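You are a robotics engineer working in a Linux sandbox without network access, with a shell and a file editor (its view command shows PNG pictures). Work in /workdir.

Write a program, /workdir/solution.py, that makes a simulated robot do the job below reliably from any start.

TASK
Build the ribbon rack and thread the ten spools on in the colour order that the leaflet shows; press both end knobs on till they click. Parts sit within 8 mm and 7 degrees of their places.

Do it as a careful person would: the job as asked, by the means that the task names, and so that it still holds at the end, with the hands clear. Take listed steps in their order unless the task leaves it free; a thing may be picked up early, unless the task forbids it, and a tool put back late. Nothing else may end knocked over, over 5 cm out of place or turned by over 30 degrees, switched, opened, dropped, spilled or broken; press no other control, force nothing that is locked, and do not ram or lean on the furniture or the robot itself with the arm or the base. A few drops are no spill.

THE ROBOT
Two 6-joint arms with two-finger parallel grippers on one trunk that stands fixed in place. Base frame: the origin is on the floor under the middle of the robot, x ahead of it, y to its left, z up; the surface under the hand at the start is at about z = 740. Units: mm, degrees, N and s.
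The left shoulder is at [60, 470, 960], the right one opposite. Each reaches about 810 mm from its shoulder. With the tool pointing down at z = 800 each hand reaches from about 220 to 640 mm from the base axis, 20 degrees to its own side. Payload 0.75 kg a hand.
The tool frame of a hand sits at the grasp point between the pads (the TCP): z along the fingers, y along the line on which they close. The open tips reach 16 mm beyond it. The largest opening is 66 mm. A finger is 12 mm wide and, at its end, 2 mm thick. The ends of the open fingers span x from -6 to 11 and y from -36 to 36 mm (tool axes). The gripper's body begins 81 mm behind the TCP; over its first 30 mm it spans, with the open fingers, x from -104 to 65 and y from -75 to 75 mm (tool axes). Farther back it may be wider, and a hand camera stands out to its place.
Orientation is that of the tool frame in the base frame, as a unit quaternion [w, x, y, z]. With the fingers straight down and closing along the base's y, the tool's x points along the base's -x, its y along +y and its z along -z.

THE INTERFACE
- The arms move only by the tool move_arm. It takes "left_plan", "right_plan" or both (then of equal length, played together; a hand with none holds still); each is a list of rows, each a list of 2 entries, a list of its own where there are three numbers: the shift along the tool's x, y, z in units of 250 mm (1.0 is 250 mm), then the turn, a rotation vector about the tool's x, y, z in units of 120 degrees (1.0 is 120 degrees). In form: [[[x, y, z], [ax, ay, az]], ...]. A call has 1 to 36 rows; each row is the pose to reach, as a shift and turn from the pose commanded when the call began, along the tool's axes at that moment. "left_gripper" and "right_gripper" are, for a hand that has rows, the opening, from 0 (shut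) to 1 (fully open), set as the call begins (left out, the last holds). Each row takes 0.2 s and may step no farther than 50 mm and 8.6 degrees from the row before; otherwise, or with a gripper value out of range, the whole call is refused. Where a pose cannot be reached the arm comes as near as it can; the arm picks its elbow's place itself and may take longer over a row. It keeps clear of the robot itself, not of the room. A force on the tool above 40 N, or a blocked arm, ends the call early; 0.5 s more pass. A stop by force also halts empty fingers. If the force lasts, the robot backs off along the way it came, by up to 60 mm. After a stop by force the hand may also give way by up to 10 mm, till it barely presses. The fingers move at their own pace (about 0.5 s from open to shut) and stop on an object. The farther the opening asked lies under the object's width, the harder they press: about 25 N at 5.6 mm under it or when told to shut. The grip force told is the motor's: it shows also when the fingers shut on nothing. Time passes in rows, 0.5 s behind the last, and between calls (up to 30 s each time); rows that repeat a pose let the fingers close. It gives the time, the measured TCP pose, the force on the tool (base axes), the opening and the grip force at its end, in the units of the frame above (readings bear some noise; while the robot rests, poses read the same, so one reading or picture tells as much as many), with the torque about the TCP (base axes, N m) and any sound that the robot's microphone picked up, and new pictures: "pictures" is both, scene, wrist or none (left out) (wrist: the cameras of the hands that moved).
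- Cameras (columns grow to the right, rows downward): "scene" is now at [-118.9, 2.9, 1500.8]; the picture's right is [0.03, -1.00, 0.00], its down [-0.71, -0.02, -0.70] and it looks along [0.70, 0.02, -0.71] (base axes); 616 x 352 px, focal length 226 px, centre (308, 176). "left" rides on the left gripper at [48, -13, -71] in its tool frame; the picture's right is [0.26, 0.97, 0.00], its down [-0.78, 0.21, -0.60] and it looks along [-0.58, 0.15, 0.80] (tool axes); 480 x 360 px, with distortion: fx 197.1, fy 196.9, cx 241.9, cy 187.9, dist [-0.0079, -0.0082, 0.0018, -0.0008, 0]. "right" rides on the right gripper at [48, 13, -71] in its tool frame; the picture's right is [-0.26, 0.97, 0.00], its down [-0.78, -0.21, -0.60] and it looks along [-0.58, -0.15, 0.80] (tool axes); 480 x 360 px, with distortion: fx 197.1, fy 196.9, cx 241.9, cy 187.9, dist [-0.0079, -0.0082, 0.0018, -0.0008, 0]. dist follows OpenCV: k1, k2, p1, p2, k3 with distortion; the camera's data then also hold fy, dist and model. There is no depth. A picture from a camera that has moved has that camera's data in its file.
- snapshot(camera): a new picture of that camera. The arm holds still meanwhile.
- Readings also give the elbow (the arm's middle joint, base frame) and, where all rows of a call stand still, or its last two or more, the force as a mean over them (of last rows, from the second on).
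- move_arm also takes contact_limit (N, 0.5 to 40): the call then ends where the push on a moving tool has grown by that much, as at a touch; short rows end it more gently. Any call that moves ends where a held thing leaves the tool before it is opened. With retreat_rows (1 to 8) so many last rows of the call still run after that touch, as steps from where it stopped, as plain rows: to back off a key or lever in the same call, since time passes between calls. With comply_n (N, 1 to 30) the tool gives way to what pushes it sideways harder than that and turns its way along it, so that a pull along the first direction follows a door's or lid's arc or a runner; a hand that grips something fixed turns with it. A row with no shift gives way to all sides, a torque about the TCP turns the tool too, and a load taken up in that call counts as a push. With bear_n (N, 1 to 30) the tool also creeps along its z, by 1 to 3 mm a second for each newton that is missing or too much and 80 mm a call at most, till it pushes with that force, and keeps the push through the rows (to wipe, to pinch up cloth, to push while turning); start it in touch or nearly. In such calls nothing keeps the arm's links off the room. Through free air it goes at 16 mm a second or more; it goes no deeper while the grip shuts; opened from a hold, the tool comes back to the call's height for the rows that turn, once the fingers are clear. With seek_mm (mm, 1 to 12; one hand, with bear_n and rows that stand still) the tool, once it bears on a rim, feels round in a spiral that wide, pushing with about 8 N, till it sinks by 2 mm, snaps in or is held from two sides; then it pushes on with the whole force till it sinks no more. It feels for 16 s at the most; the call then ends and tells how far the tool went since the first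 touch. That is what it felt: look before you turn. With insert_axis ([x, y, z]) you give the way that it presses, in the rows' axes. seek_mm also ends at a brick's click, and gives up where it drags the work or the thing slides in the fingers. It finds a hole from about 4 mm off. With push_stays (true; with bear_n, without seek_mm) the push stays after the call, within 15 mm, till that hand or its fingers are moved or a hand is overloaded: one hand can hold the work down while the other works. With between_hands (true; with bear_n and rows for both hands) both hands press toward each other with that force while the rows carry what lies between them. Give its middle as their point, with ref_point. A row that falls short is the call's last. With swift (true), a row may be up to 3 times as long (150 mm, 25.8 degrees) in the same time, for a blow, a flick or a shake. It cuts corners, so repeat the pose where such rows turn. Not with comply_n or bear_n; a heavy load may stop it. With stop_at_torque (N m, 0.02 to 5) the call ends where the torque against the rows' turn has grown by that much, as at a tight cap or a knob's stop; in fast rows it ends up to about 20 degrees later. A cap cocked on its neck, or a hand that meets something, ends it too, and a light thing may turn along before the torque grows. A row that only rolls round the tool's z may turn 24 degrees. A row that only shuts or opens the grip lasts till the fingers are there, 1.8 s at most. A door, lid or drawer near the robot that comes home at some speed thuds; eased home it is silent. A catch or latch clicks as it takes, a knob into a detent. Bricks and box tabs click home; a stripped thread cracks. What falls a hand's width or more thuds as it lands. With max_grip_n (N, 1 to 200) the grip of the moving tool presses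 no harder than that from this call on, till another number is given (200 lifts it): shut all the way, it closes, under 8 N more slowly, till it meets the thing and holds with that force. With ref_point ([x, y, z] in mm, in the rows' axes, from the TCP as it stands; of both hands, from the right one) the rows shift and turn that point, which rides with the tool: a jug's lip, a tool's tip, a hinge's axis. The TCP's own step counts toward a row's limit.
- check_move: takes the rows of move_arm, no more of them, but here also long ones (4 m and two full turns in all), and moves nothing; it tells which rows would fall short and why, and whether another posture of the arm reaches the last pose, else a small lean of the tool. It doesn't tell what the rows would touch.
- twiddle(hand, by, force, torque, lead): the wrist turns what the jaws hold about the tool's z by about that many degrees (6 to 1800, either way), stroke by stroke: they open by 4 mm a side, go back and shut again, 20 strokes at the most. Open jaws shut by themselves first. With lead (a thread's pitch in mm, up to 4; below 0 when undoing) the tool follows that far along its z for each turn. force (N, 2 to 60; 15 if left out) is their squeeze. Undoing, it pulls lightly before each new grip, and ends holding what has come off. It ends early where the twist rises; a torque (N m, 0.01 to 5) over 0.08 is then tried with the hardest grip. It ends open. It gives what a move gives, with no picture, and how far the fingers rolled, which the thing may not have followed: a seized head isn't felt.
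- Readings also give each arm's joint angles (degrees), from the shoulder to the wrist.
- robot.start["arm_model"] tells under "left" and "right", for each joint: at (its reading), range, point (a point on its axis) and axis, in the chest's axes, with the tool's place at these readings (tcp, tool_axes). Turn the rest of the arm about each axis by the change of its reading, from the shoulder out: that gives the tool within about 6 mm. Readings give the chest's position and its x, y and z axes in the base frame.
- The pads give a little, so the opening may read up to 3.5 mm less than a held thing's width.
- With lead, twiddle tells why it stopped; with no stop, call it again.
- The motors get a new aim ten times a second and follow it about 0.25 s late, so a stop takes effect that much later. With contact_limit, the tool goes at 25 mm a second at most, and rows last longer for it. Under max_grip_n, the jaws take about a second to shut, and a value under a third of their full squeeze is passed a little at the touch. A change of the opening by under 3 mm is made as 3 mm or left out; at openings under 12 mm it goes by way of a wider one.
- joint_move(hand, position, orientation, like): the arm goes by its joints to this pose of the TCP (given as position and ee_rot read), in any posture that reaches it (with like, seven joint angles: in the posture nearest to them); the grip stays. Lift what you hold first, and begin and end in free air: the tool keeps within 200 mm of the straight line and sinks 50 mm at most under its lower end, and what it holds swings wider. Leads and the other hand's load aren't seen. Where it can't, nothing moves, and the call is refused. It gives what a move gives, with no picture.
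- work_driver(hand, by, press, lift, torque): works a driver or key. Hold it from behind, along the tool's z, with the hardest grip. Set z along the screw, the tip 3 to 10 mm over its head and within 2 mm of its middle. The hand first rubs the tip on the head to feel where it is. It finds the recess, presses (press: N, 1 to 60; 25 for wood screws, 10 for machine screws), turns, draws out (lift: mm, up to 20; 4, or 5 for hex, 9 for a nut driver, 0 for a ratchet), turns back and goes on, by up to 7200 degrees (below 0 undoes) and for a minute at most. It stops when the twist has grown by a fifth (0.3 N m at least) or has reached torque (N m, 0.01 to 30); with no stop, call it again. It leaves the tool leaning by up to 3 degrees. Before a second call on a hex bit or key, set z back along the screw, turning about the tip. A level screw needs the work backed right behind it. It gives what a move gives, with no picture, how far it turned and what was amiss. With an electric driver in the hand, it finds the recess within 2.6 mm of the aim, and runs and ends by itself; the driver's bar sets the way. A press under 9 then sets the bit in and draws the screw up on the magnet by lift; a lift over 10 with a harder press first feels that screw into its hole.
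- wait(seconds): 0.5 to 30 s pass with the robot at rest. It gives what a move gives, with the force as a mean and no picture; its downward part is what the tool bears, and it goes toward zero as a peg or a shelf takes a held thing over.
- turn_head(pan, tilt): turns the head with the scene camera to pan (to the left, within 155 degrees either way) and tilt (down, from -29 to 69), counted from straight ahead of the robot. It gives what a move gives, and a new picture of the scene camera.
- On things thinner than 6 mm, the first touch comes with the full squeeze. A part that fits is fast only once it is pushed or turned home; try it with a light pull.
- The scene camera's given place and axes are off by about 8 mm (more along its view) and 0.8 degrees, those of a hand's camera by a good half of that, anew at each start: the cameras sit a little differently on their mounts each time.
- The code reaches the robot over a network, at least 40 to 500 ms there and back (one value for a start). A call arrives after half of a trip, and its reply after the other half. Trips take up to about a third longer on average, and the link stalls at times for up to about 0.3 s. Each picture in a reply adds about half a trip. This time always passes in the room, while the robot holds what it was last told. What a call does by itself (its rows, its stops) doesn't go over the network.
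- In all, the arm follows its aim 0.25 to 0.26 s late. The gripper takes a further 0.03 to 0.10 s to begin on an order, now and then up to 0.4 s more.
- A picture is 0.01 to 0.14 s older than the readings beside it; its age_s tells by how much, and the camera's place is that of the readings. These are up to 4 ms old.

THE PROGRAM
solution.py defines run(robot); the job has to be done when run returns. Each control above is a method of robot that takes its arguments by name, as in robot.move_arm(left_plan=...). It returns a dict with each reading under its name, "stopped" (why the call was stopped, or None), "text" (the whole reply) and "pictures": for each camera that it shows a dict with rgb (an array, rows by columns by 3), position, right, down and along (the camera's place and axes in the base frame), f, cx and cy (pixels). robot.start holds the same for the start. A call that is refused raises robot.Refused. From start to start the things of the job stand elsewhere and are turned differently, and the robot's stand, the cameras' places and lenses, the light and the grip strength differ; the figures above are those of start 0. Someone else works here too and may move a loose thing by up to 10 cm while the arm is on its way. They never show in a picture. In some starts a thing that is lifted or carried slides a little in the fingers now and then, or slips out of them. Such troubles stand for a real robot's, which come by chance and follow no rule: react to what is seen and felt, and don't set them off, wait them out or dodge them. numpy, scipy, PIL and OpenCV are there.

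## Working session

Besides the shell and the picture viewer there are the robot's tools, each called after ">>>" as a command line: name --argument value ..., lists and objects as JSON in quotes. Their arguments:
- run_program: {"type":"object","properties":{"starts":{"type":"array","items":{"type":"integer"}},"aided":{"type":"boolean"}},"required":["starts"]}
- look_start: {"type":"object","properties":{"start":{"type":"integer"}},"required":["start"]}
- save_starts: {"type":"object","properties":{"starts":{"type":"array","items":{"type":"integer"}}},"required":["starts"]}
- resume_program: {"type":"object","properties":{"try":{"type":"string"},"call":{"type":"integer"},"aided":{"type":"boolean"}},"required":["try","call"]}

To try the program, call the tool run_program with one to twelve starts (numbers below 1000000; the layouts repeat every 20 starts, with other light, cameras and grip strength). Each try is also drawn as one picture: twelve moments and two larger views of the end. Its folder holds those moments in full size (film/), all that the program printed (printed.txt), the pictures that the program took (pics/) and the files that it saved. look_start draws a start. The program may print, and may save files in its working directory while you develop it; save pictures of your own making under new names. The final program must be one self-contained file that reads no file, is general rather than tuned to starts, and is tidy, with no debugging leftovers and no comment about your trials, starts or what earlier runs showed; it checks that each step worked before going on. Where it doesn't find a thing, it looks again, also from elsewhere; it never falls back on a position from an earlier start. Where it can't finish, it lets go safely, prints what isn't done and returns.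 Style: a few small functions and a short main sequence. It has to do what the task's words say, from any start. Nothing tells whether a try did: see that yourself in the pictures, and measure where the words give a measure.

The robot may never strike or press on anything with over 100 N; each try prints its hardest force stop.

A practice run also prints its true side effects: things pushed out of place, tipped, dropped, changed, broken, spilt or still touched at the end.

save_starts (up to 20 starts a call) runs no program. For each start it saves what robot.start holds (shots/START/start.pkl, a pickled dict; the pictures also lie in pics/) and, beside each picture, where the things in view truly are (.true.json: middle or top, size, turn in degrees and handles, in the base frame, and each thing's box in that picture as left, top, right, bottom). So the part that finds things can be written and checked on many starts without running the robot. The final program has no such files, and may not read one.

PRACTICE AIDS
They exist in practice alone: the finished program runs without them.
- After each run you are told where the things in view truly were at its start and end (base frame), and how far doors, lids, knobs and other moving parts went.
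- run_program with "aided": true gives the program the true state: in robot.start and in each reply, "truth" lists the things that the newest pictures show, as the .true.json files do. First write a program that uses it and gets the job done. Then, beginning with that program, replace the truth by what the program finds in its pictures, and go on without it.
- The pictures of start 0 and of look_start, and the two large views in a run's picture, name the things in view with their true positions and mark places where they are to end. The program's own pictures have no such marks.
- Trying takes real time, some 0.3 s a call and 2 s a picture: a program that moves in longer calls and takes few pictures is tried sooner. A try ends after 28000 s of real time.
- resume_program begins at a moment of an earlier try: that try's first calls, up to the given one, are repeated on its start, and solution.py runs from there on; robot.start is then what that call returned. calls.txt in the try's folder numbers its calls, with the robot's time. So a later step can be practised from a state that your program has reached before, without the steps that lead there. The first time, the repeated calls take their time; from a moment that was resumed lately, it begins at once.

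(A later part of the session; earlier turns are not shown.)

View /workdir/view/end050.png

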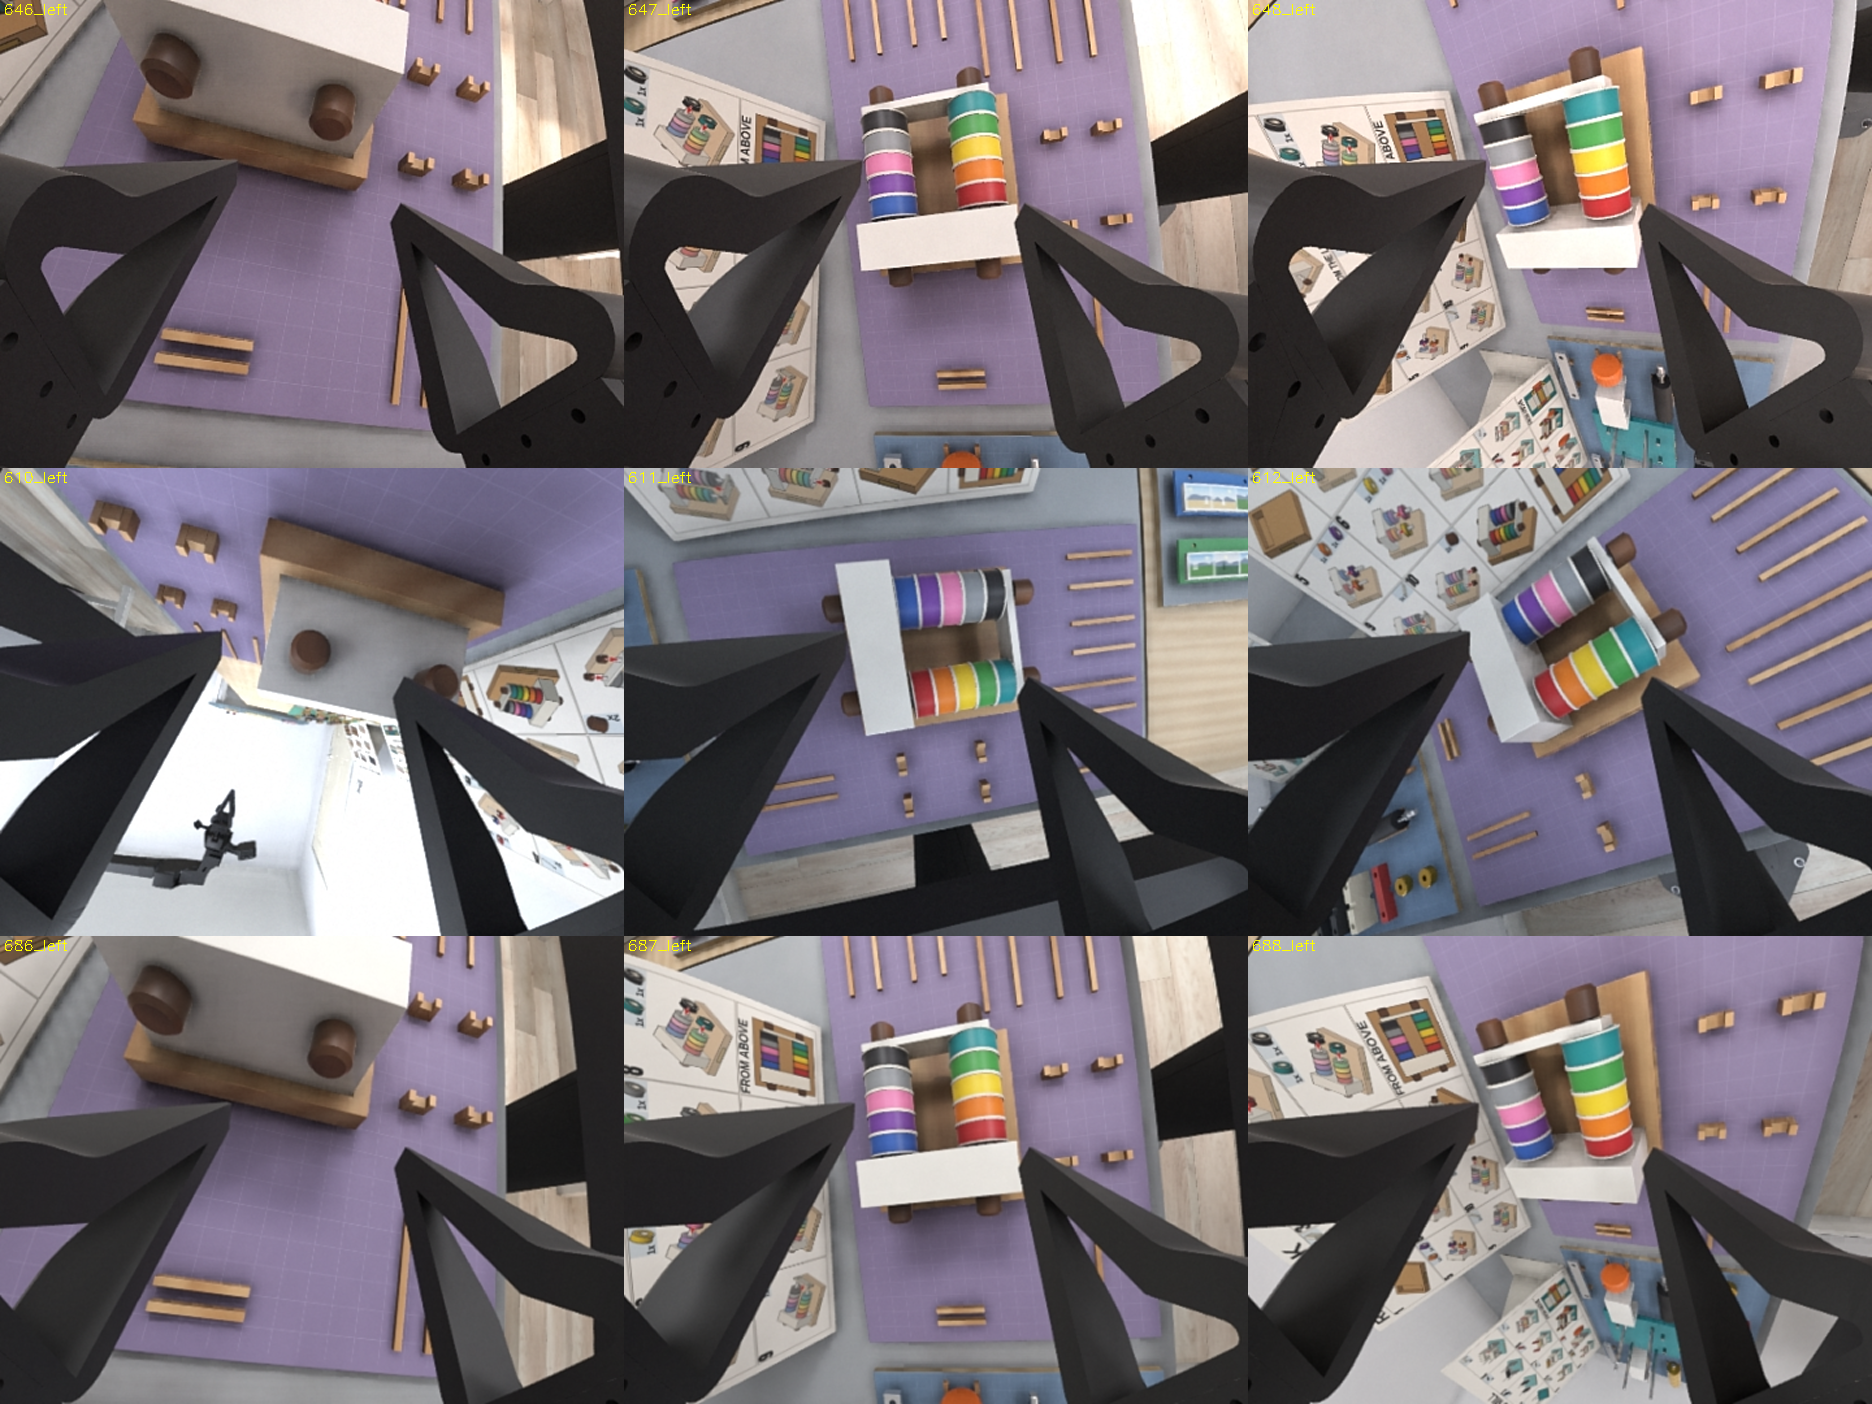

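>>> run_program --starts '[5004,5006,5008,5009,5010,5011,5013,5014,5016,5018]'

```text
start 5004: the program ran to its end; ended at 1543 s after 654 calls; force stops 0; side effects: none; picture: runs/051_start5004/film.png
truly, at the start (base frame, mm): white upright middle [480.0, 201.0, 797.0], turned -90.0 degrees; headed rod middle [342.0, 54.0, 767.0], turned 0.0 degrees; blue ribbon spool middle [471.0, -155.0, 772.0], turned 0.0 degrees; purple ribbon spool middle [388.0, -211.0, 772.0], turned 0.0 degrees; pink ribbon spool middle [554.0, -155.0, 772.0], turned 0.0 degrees; grey ribbon spool middle [388.0, -99.0, 772.0], turned 0.0 degrees; black ribbon spool middle [305.0, -155.0, 772.0], turned 0.0 degrees; headed rod middle [286.0, 54.0, 767.0], turned 0.0 degrees; red ribbon spool middle [554.0, -211.0, 772.0], turned 0.0 degrees; orange ribbon spool middle [305.0, -99.0, 772.0], turned 0.0 degrees; yellow ribbon spool middle [471.0, -211.0, 772.0], turned 0.0 degrees; green ribbon spool middle [305.0, -211.0, 772.0], turned 0.0 degrees; teal ribbon spool middle [388.0, -155.0, 772.0], turned 0.0 degrees; white tie bar middle [420.0, 314.0, 765.0], turned -105.0 degrees; brown end knob middle [325.0, 280.0, 761.0], turned 0.0 degrees; brown end knob middle [325.0, 217.0, 761.0], turned 0.0 degrees
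truly, at the end (base frame, mm): white upright middle [476.0, 105.0, 805.0], turned 90.0 degrees; headed rod middle [518.0, 52.0, 823.0], turned 165.0 degrees; blue ribbon spool middle [518.0, 71.0, 821.0], turned 7.0 degrees; purple ribbon spool middle [518.0, 51.0, 820.0], turned 171.0 degrees; pink ribbon spool middle [517.0, 31.0, 819.0], turned 165.0 degrees; grey ribbon spool middle [517.0, 11.0, 819.0], turned 8.0 degrees; black ribbon spool middle [517.0, -9.0, 818.0], turned 171.0 degrees; headed rod middle [432.0, 52.0, 823.0], turned 13.0 degrees; red ribbon spool middle [432.0, 71.0, 821.0], turned 3.0 degrees; orange ribbon spool middle [432.0, 51.0, 820.0], turned 8.0 degrees; yellow ribbon spool middle [432.0, 31.0, 819.0], turned 171.0 degrees; green ribbon spool middle [431.0, 11.0, 819.0], turned 171.0 degrees; teal ribbon spool middle [431.0, -9.0, 818.0], turned 171.0 degrees; white tie bar middle [474.0, -23.0, 819.0], turned 89.0 degrees; brown end knob middle [430.0, -39.0, 820.0], turned -177.0 degrees; brown end knob middle [517.0, -39.0, 820.0], turned -175.0 degrees
Trouble: the near rod does not go in.
The rack is built.

start 5006: the program ran to its end; ended at 1297 s after 578 calls; force stops 0; side effects: none; picture: runs/051_start5006/film.png
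truly, at the start (base frame, mm): white upright middle [530.0, 351.0, 797.0], turned -90.0 degrees; headed rod middle [392.0, 204.0, 767.0], turned 0.0 degrees; blue ribbon spool middle [521.0, -5.0, 772.0], turned 0.0 degrees; purple ribbon spool middle [438.0, -61.0, 772.0], turned 0.0 degrees; pink ribbon spool middle [604.0, -5.0, 772.0], turned 0.0 degrees; grey ribbon spool middle [438.0, 51.0, 772.0], turned 0.0 degrees; black ribbon spool middle [355.0, -5.0, 772.0], turned 0.0 degrees; headed rod middle [336.0, 204.0, 767.0], turned 0.0 degrees; red ribbon spool middle [604.0, -61.0, 772.0], turned 0.0 degrees; orange ribbon spool middle [355.0, 51.0, 772.0], turned 0.0 degrees; yellow ribbon spool middle [521.0, -61.0, 772.0], turned 0.0 degrees; green ribbon spool middle [355.0, -61.0, 772.0], turned 0.0 degrees; teal ribbon spool middle [438.0, -5.0, 772.0], turned 0.0 degrees; white tie bar middle [590.0, 435.0, 765.0], turned 124.0 degrees; brown end knob middle [375.0, 430.0, 761.0], turned 0.0 degrees; brown end knob middle [375.0, 367.0, 761.0], turned 0.0 degrees
truly, at the end (base frame, mm): white upright middle [525.0, 256.0, 805.0], turned -90.0 degrees; blue ribbon spool middle [568.0, 221.0, 821.0], turned 9.0 degrees; purple ribbon spool middle [568.0, 201.0, 820.0], turned 9.0 degrees; pink ribbon spool middle [568.0, 181.0, 819.0], turned 173.0 degrees; grey ribbon spool middle [568.0, 161.0, 819.0], turned 9.0 degrees; black ribbon spool middle [568.0, 141.0, 818.0], turned 3.0 degrees; headed rod middle [483.0, 202.0, 823.0], turned 14.0 degrees; red ribbon spool middle [483.0, 220.0, 821.0], turned 3.0 degrees; orange ribbon spool middle [483.0, 200.0, 820.0], turned 172.0 degrees; yellow ribbon spool middle [483.0, 180.0, 819.0], turned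 3.0 degrees; green ribbon spool middle [483.0, 160.0, 819.0], turned 172.0 degrees; teal ribbon spool middle [484.0, 140.0, 818.0], turned 8.0 degrees; white tie bar middle [527.0, 126.0, 819.0], turned 91.0 degrees; brown end knob middle [484.0, 111.0, 820.0], turned -178.0 degrees; brown end knob middle [569.0, 112.0, 820.0], turned -180.0 degrees; large thumb nut middle [360.0, 540.0, 757.0], turned -90.0 degrees
The rack is built.

start 5008: the program ran to its end; ended at 1993 s after 794 calls; force stops 0; side effects: none; picture: runs/051_start5008/film.png
truly, at the start (base frame, mm): white upright middle [480.0, 251.0, 797.0], turned -90.0 degrees; headed rod middle [342.0, 104.0, 767.0], turned 0.0 degrees; blue ribbon spool middle [471.0, -105.0, 772.0], turned 0.0 degrees; purple ribbon spool middle [388.0, -161.0, 772.0], turned 0.0 degrees; pink ribbon spool middle [554.0, -105.0, 772.0], turned 0.0 degrees; grey ribbon spool middle [388.0, -49.0, 772.0], turned 0.0 degrees; black ribbon spool middle [305.0, -105.0, 772.0], turned 0.0 degrees; headed rod middle [286.0, 104.0, 767.0], turned 0.0 degrees; red ribbon spool middle [554.0, -161.0, 772.0], turned 0.0 degrees; orange ribbon spool middle [305.0, -49.0, 772.0], turned 0.0 degrees; yellow ribbon spool middle [471.0, -161.0, 772.0], turned 0.0 degrees; green ribbon spool middle [305.0, -161.0, 772.0], turned 0.0 degrees; teal ribbon spool middle [388.0, -105.0, 772.0], turned 0.0 degrees; white tie bar middle [372.0, 310.0, 765.0], turned -14.0 degrees; brown end knob middle [325.0, 330.0, 761.0], turned 0.0 degrees; brown end knob middle [325.0, 267.0, 761.0], turned 0.0 degrees
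truly, at the end (base frame, mm): white upright middle [477.0, 154.0, 805.0], turned -91.0 degrees; headed rod middle [519.0, 100.0, 823.0], turned 166.0 degrees; blue ribbon spool middle [520.0, 118.0, 821.0], turned 4.0 degrees; purple ribbon spool middle [520.0, 98.0, 820.0], turned 10.0 degrees; pink ribbon spool middle [519.0, 78.0, 819.0], turned 9.0 degrees; grey ribbon spool middle [519.0, 58.0, 819.0], turned 9.0 degrees; black ribbon spool middle [519.0, 38.0, 818.0], turned 4.0 degrees; headed rod middle [433.0, 101.0, 823.0], turned 12.0 degrees; red ribbon spool middle [433.0, 119.0, 821.0], turned 3.0 degrees; orange ribbon spool middle [432.0, 99.0, 820.0], turned 6.0 degrees; yellow ribbon spool middle [432.0, 79.0, 819.0], turned 3.0 degrees; green ribbon spool middle [431.0, 59.0, 819.0], turned 7.0 degrees; teal ribbon spool middle [431.0, 39.0, 818.0], turned 7.0 degrees; white tie bar middle [474.0, 24.0, 819.0], turned 89.0 degrees; brown end knob middle [430.0, 10.0, 820.0], turned -178.0 degrees; brown end knob middle [518.0, 9.0, 820.0], turned 1.0 degrees
Trouble: the far knob is not where it should be.
Trouble: the arm was stopped on its way.
Trouble: the arm was stopped on its way.
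Trouble: the fingers missed the far knob.
Trouble: the far knob does not click on.
Trouble: the far knob does not click on.
The rack is built.

start 5009: the program ran to its end; ended at 1507 s after 600 calls; force stops 0; side effects: none; picture: runs/051_start5009/film.png
truly, at the start (base frame, mm): white upright middle [580.0, 251.0, 797.0], turned -90.0 degrees; headed rod middle [442.0, 104.0, 767.0], turned 0.0 degrees; blue ribbon spool middle [571.0, -105.0, 772.0], turned 0.0 degrees; purple ribbon spool middle [488.0, -161.0, 772.0], turned 0.0 degrees; pink ribbon spool middle [654.0, -105.0, 772.0], turned 0.0 degrees; grey ribbon spool middle [488.0, -49.0, 772.0], turned 0.0 degrees; black ribbon spool middle [405.0, -105.0, 772.0], turned 0.0 degrees; headed rod middle [386.0, 104.0, 767.0], turned 0.0 degrees; red ribbon spool middle [654.0, -161.0, 772.0], turned 0.0 degrees; orange ribbon spool middle [405.0, -49.0, 772.0], turned 0.0 degrees; yellow ribbon spool middle [571.0, -161.0, 772.0], turned 0.0 degrees; green ribbon spool middle [405.0, -161.0, 772.0], turned 0.0 degrees; teal ribbon spool middle [488.0, -105.0, 772.0], turned 0.0 degrees; white tie bar middle [580.0, 334.0, 765.0], turned -90.0 degrees; brown end knob middle [425.0, 330.0, 761.0], turned 0.0 degrees; brown end knob middle [425.0, 267.0, 761.0], turned 0.0 degrees
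truly, at the end (base frame, mm): white upright middle [576.0, 157.0, 805.0], turned -90.0 degrees; headed rod middle [619.0, 103.0, 823.0], turned 14.0 degrees; blue ribbon spool middle [619.0, 124.0, 821.0], turned 1.0 degrees; purple ribbon spool middle [619.0, 104.0, 820.0], turned 1.0 degrees; pink ribbon spool middle [619.0, 84.0, 819.0], turned 4.0 degrees; grey ribbon spool middle [619.0, 64.0, 819.0], turned 3.0 degrees; black ribbon spool middle [618.0, 44.0, 818.0], turned 2.0 degrees; headed rod middle [533.0, 103.0, 823.0], turned 14.0 degrees; red ribbon spool middle [533.0, 120.0, 821.0], turned 62.0 degrees; orange ribbon spool middle [533.0, 100.0, 820.0], turned 2.0 degrees; yellow ribbon spool middle [532.0, 80.0, 819.0], turned 2.0 degrees; green ribbon spool middle [532.0, 60.0, 819.0], turned 7.0 degrees; teal ribbon spool middle [533.0, 40.0, 818.0], turned 3.0 degrees; white tie bar middle [576.0, 27.0, 819.0], turned -90.0 degrees; brown end knob middle [533.0, 12.0, 820.0], turned -178.0 degrees; brown end knob middle [619.0, 12.0, 820.0], turned -178.0 degrees
The rack is built.

start 5010: the program ran to its end; ended at 1866 s after 808 calls; force stops 1, the hardest at 40 N; side effects: none; picture: runs/051_start5010/film.png
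truly, at the start (base frame, mm): white upright middle [432.0, 326.0, 797.0], turned 2.0 degrees; headed rod middle [392.0, 104.0, 767.0], turned 0.0 degrees; blue ribbon spool middle [521.0, -105.0, 772.0], turned 0.0 degrees; purple ribbon spool middle [438.0, -161.0, 772.0], turned 0.0 degrees; pink ribbon spool middle [604.0, -105.0, 772.0], turned 0.0 degrees; grey ribbon spool middle [438.0, -49.0, 772.0], turned 0.0 degrees; black ribbon spool middle [355.0, -105.0, 772.0], turned 0.0 degrees; headed rod middle [336.0, 104.0, 767.0], turned 0.0 degrees; red ribbon spool middle [604.0, -161.0, 772.0], turned 0.0 degrees; orange ribbon spool middle [355.0, -49.0, 772.0], turned 0.0 degrees; yellow ribbon spool middle [521.0, -161.0, 772.0], turned 0.0 degrees; green ribbon spool middle [355.0, -161.0, 772.0], turned 0.0 degrees; teal ribbon spool middle [438.0, -105.0, 772.0], turned 0.0 degrees; white tie bar middle [608.0, 285.0, 765.0], turned 5.0 degrees; brown end knob middle [375.0, 330.0, 761.0], turned 0.0 degrees; brown end knob middle [375.0, 267.0, 761.0], turned 0.0 degrees
truly, at the end (base frame, mm): white upright middle [527.0, 154.0, 805.0], turned -91.0 degrees; headed rod middle [569.0, 99.0, 823.0], turned 164.0 degrees; blue ribbon spool middle [569.0, 121.0, 821.0], turned 1.0 degrees; purple ribbon spool middle [569.0, 101.0, 820.0], turned 1.0 degrees; pink ribbon spool middle [569.0, 81.0, 819.0], turned 3.0 degrees; grey ribbon spool middle [569.0, 61.0, 819.0], turned 124.0 degrees; black ribbon spool middle [568.0, 41.0, 818.0], turned 1.0 degrees; red ribbon spool middle [483.0, 122.0, 821.0], turned -1.0 degrees; orange ribbon spool middle [483.0, 102.0, 820.0], turned -4.0 degrees; yellow ribbon spool middle [482.0, 82.0, 820.0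], turned -174.0 degrees; green ribbon spool middle [482.0, 62.0, 819.0], turned 1.0 degrees; teal ribbon spool middle [481.0, 42.0, 818.0], turned 0.0 degrees; white tie bar middle [525.0, 27.0, 819.0], turned 89.0 degrees; brown end knob middle [480.0, 10.0, 820.0], turned -178.0 degrees; brown end knob middle [569.0, 8.0, 820.0], turned -180.0 degrees; large thumb nut middle [360.0, 498.0, 757.0], turned -90.0 degrees
Trouble: the far knob does not click on.
Trouble: the far knob does not click on.
The rack is built.

start 5011: the program ran to its end; ended at 1454 s after 591 calls; force stops 0; side effects: none; picture: runs/051_start5011/film.png
truly, at the start (base frame, mm): white upright middle [501.0, 308.0, 797.0], turned -77.0 degrees; headed rod middle [342.0, 154.0, 767.0], turned 0.0 degrees; blue ribbon spool middle [471.0, -55.0, 772.0], turned 0.0 degrees; purple ribbon spool middle [388.0, -111.0, 772.0], turned 0.0 degrees; pink ribbon spool middle [554.0, -55.0, 772.0], turned 0.0 degrees; grey ribbon spool middle [388.0, 1.0, 772.0], turned 0.0 degrees; black ribbon spool middle [305.0, -55.0, 772.0], turned 0.0 degrees; headed rod middle [286.0, 154.0, 767.0], turned 0.0 degrees; red ribbon spool middle [554.0, -111.0, 772.0], turned 0.0 degrees; orange ribbon spool middle [305.0, 1.0, 772.0], turned 0.0 degrees; yellow ribbon spool middle [471.0, -111.0, 772.0], turned 0.0 degrees; green ribbon spool middle [305.0, -111.0, 772.0], turned 0.0 degrees; teal ribbon spool middle [388.0, -55.0, 772.0], turned 0.0 degrees; white tie bar middle [392.0, 364.0, 765.0], turned -2.0 degrees; brown end knob middle [325.0, 380.0, 761.0], turned 0.0 degrees; brown end knob middle [325.0, 317.0, 761.0], turned 0.0 degrees
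truly, at the end (base frame, mm): white upright middle [475.0, 206.0, 805.0], turned -90.0 degrees; blue ribbon spool middle [517.0, 173.0, 821.0], turned 7.0 degrees; purple ribbon spool middle [517.0, 153.0, 820.0], turned 8.0 degrees; pink ribbon spool middle [517.0, 133.0, 819.0], turned 2.0 degrees; grey ribbon spool middle [517.0, 113.0, 819.0], turned 2.0 degrees; black ribbon spool middle [517.0, 92.0, 818.0], turned 3.0 degrees; headed rod middle [432.0, 152.0, 823.0], turned 13.0 degrees; red ribbon spool middle [432.0, 168.0, 821.0], turned 2.0 degrees; orange ribbon spool middle [432.0, 148.0, 820.0], turned 123.0 degrees; yellow ribbon spool middle [433.0, 128.0, 819.0], turned 8.0 degrees; green ribbon spool middle [432.0, 108.0, 819.0], turned 8.0 degrees; teal ribbon spool middle [432.0, 88.0, 818.0], turned 8.0 degrees; white tie bar middle [474.0, 74.0, 819.0], turned 94.0 degrees; brown end knob middle [324.0, 336.0, 761.0], turned -2.0 degrees; brown end knob middle [517.0, 61.0, 820.0], turned -179.0 degrees; large thumb nut middle [310.0, 490.0, 757.0], turned -90.0 degrees
Trouble: the near knob is not where it should be.
Trouble: the arm was stopped on its way.
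Trouble: the fingers missed the near knob.
Trouble: the fingers missed the near knob.
Trouble: the fingers missed the near knob.
Trouble: the fingers missed the near knob.
Trouble: the fingers missed the near knob.
Trouble: the fingers missed the near knob.
Not done: near knob, last check.

start 5013: the program ran to its end; ended at 1227 s after 550 calls; force stops 0; side effects: none; picture: runs/051_start5013/film.png
truly, at the start (base frame, mm): white upright middle [468.0, 263.0, 797.0], turned 71.0 degrees; headed rod middle [342.0, 104.0, 767.0], turned 0.0 degrees; blue ribbon spool middle [471.0, -105.0, 772.0], turned 0.0 degrees; purple ribbon spool middle [388.0, -161.0, 772.0], turned 0.0 degrees; pink ribbon spool middle [554.0, -105.0, 772.0], turned 0.0 degrees; grey ribbon spool middle [388.0, -49.0, 772.0], turned 0.0 degrees; black ribbon spool middle [305.0, -105.0, 772.0], turned 0.0 degrees; headed rod middle [286.0, 104.0, 767.0], turned 0.0 degrees; red ribbon spool middle [554.0, -161.0, 772.0], turned 0.0 degrees; orange ribbon spool middle [305.0, -49.0, 772.0], turned 0.0 degrees; yellow ribbon spool middle [471.0, -161.0, 772.0], turned 0.0 degrees; green ribbon spool middle [305.0, -161.0, 772.0], turned 0.0 degrees; teal ribbon spool middle [388.0, -105.0, 772.0], turned 0.0 degrees; white tie bar middle [513.0, 370.0, 765.0], turned -100.0 degrees; brown end knob middle [325.0, 330.0, 761.0], turned 0.0 degrees; brown end knob middle [325.0, 267.0, 761.0], turned 0.0 degrees
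truly, at the end (base frame, mm): white upright middle [474.0, 155.0, 805.0], turned 90.0 degrees; headed rod middle [517.0, 102.0, 823.0], turned 166.0 degrees; blue ribbon spool middle [517.0, 120.0, 821.0], turned 5.0 degrees; purple ribbon spool middle [517.0, 100.0, 820.0], turned 140.0 degrees; pink ribbon spool middle [517.0, 80.0, 819.0], turned 4.0 degrees; grey ribbon spool middle [517.0, 60.0, 818.0], turned 4.0 degrees; black ribbon spool middle [517.0, 40.0, 818.0], turned 35.0 degrees; headed rod middle [431.0, 102.0, 823.0], turned 14.0 degrees; red ribbon spool middle [431.0, 120.0, 821.0], turned 4.0 degrees; orange ribbon spool middle [430.0, 100.0, 820.0], turned 8.0 degrees; yellow ribbon spool middle [431.0, 80.0, 819.0], turned 176.0 degrees; green ribbon spool middle [430.0, 60.0, 819.0], turned 2.0 degrees; teal ribbon spool middle [431.0, 40.0, 818.0], turned 9.0 degrees; white tie bar middle [474.0, 26.0, 819.0], turned 90.0 degrees; brown end knob middle [430.0, 11.0, 820.0], turned -176.0 degrees; brown end knob middle [517.0, 11.0, 820.0], turned -177.0 degrees
The rack is built.

start 5014: the program ran to its end; ended at 2067 s after 907 calls; force stops 2, the hardest at 40 N; side effects: none; picture: runs/051_start5014/film.png
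truly, at the start (base frame, mm): white upright middle [580.0, 201.0, 797.0], turned -90.0 degrees; headed rod middle [442.0, 54.0, 767.0], turned 0.0 degrees; blue ribbon spool middle [571.0, -155.0, 772.0], turned 0.0 degrees; purple ribbon spool middle [488.0, -211.0, 772.0], turned 0.0 degrees; pink ribbon spool middle [654.0, -155.0, 772.0], turned 0.0 degrees; grey ribbon spool middle [488.0, -99.0, 772.0], turned 0.0 degrees; black ribbon spool middle [405.0, -155.0, 772.0], turned 0.0 degrees; headed rod middle [386.0, 54.0, 767.0], turned 0.0 degrees; red ribbon spool middle [654.0, -211.0, 772.0], turned 0.0 degrees; orange ribbon spool middle [405.0, -99.0, 772.0], turned 0.0 degrees; yellow ribbon spool middle [571.0, -211.0, 772.0], turned 0.0 degrees; green ribbon spool middle [405.0, -211.0, 772.0], turned 0.0 degrees; teal ribbon spool middle [488.0, -155.0, 772.0], turned 0.0 degrees; white tie bar middle [568.0, 337.0, 756.0], turned 93.0 degrees; brown end knob middle [425.0, 280.0, 761.0], turned 0.0 degrees; brown end knob middle [425.0, 217.0, 761.0], turned 0.0 degrees
truly, at the end (base frame, mm): white upright middle [575.0, 103.0, 805.0], turned -90.0 degrees; headed rod middle [619.0, 50.0, 823.0], turned 14.0 degrees; blue ribbon spool middle [619.0, 72.0, 821.0], turned 4.0 degrees; purple ribbon spool middle [618.0, 52.0, 820.0], turned 2.0 degrees; pink ribbon spool middle [619.0, 32.0, 819.0], turned 4.0 degrees; grey ribbon spool middle [619.0, 12.0, 819.0], turned 2.0 degrees; black ribbon spool middle [620.0, -8.0, 818.0], turned 2.0 degrees; headed rod middle [532.0, 49.0, 823.0], turned 12.0 degrees; red ribbon spool middle [532.0, 71.0, 821.0], turned 7.0 degrees; orange ribbon spool middle [532.0, 51.0, 820.0], turned 1.0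 degrees; yellow ribbon spool middle [532.0, 31.0, 819.0], turned 1.0 degrees; green ribbon spool middle [532.0, 11.0, 819.0], turned 7.0 degrees; teal ribbon spool middle [532.0, -9.0, 818.0], turned 2.0 degrees; white tie bar middle [575.0, -24.0, 819.0], turned -89.0 degrees; brown end knob middle [532.0, -42.0, 820.0], turned -176.0 degrees; brown end knob middle [619.0, -41.0, 820.0], turned -178.0 degrees
Trouble: the upright jams in the slot.
Trouble: the near knob does not click on.
Trouble: the near knob does not click on.
The rack is built.

start 5016: the program ran to its end; ended at 1308 s after 529 calls; force stops 0; side effects: none; picture: runs/051_start5016/film.png
truly, at the start (base frame, mm): white upright middle [480.0, 251.0, 797.0], turned -90.0 degrees; headed rod middle [342.0, 104.0, 767.0], turned 0.0 degrees; blue ribbon spool middle [471.0, -105.0, 772.0], turned 0.0 degrees; purple ribbon spool middle [388.0, -161.0, 772.0], turned 0.0 degrees; pink ribbon spool middle [554.0, -105.0, 772.0], turned 0.0 degrees; grey ribbon spool middle [388.0, -49.0, 772.0], turned 0.0 degrees; black ribbon spool middle [305.0, -105.0, 772.0], turned 0.0 degrees; headed rod middle [286.0, 104.0, 767.0], turned 0.0 degrees; red ribbon spool middle [554.0, -161.0, 772.0], turned 0.0 degrees; orange ribbon spool middle [305.0, -49.0, 772.0], turned 0.0 degrees; yellow ribbon spool middle [471.0, -161.0, 772.0], turned 0.0 degrees; green ribbon spool middle [305.0, -161.0, 772.0], turned 0.0 degrees; teal ribbon spool middle [388.0, -105.0, 772.0], turned 0.0 degrees; white tie bar middle [574.0, 350.0, 765.0], turned 114.0 degrees; brown end knob middle [325.0, 330.0, 761.0], turned 0.0 degrees; brown end knob middle [325.0, 267.0, 761.0], turned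 0.0 degrees
truly, at the end (base frame, mm): white upright middle [475.0, 156.0, 805.0], turned -90.0 degrees; headed rod middle [518.0, 103.0, 823.0], turned 167.0 degrees; blue ribbon spool middle [518.0, 120.0, 821.0], turned 2.0 degrees; purple ribbon spool middle [518.0, 100.0, 820.0], turned -4.0 degrees; pink ribbon spool middle [518.0, 80.0, 819.0], turned -2.0 degrees; grey ribbon spool middle [518.0, 59.0, 819.0], turned 162.0 degrees; black ribbon spool middle [518.0, 36.0, 818.0], turned 172.0 degrees; headed rod middle [432.0, 103.0, 823.0], turned 14.0 degrees; red ribbon spool middle [432.0, 119.0, 821.0], turned 4.0 degrees; orange ribbon spool middle [433.0, 99.0, 820.0], turned 9.0 degrees; yellow ribbon spool middle [433.0, 79.0, 819.0], turned 1.0 degrees; green ribbon spool middle [432.0, 59.0, 818.0], turned 4.0 degrees; teal ribbon spool middle [433.0, 38.0, 818.0], turned 8.0 degrees; white tie bar middle [574.0, 349.0, 765.0], turned 114.0 degrees; brown end knob middle [325.0, 330.0, 761.0], turned 0.0 degrees; brown end knob middle [325.0, 267.0, 761.0], turned 0.0 degrees
Trouble: no hand reaches there.
Trouble: no hand reaches there.
Trouble: no hand reaches there.
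Trouble: no hand reaches there.
Trouble: no hand reaches there.
Trouble: no hand reaches there.
Trouble: no hand reaches there.
Trouble: no hand reaches there.
Not done: tie bar, far knob, near knob, last check.

start 5018: the program ran to its end; ended at 1412 s after 571 calls; force stops 0; side effects: none; picture: runs/051_start5018/film.png
truly, at the start (base frame, mm): white upright middle [520.0, 261.0, 797.0], turned 88.0 degrees; headed rod middle [392.0, 104.0, 767.0], turned 0.0 degrees; blue ribbon spool middle [521.0, -105.0, 772.0], turned 0.0 degrees; purple ribbon spool middle [438.0, -161.0, 772.0], turned 0.0 degrees; pink ribbon spool middle [604.0, -105.0, 772.0], turned 0.0 degrees; grey ribbon spool middle [438.0, -49.0, 772.0], turned 0.0 degrees; black ribbon spool middle [355.0, -105.0, 772.0], turned 0.0 degrees; headed rod middle [336.0, 104.0, 767.0], turned 0.0 degrees; red ribbon spool middle [604.0, -161.0, 772.0], turned 0.0 degrees; orange ribbon spool middle [355.0, -49.0, 772.0], turned 0.0 degrees; yellow ribbon spool middle [521.0, -161.0, 772.0], turned 0.0 degrees; green ribbon spool middle [355.0, -161.0, 772.0], turned 0.0 degrees; teal ribbon spool middle [438.0, -105.0, 772.0], turned 0.0 degrees; white tie bar middle [650.0, 349.0, 765.0], turned 113.0 degrees; brown end knob middle [375.0, 330.0, 761.0], turned 0.0 degrees; brown end knob middle [375.0, 267.0, 761.0], turned 0.0 degrees
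truly, at the end (base frame, mm): white upright middle [525.0, 155.0, 805.0], turned 90.0 degrees; headed rod middle [568.0, 102.0, 823.0], turned 166.0 degrees; blue ribbon spool middle [568.0, 120.0, 821.0], turned 2.0 degrees; purple ribbon spool middle [568.0, 101.0, 820.0], turned 2.0 degrees; pink ribbon spool middle [568.0, 80.0, 819.0], turned 4.0 degrees; grey ribbon spool middle [567.0, 60.0, 819.0], turned 2.0 degrees; black ribbon spool middle [568.0, 40.0, 818.0], turned 1.0 degrees; headed rod middle [482.0, 102.0, 823.0], turned 14.0 degrees; red ribbon spool middle [482.0, 120.0, 821.0], turned 4.0 degrees; orange ribbon spool middle [481.0, 100.0, 820.0], turned 2.0 degrees; yellow ribbon spool middle [481.0, 80.0, 819.0], turned 8.0 degrees; green ribbon spool middle [481.0, 60.0, 819.0], turned 4.0 degrees; teal ribbon spool middle [481.0, 40.0, 818.0], turned 1.0 degrees; white tie bar middle [525.0, 26.0, 819.0], turned 90.0 degrees; brown end knob middle [481.0, 11.0, 820.0], turned -178.0 degrees; brown end knob middle [568.0, 11.0, 820.0], turned -178.0 degrees
The rack is built.
```

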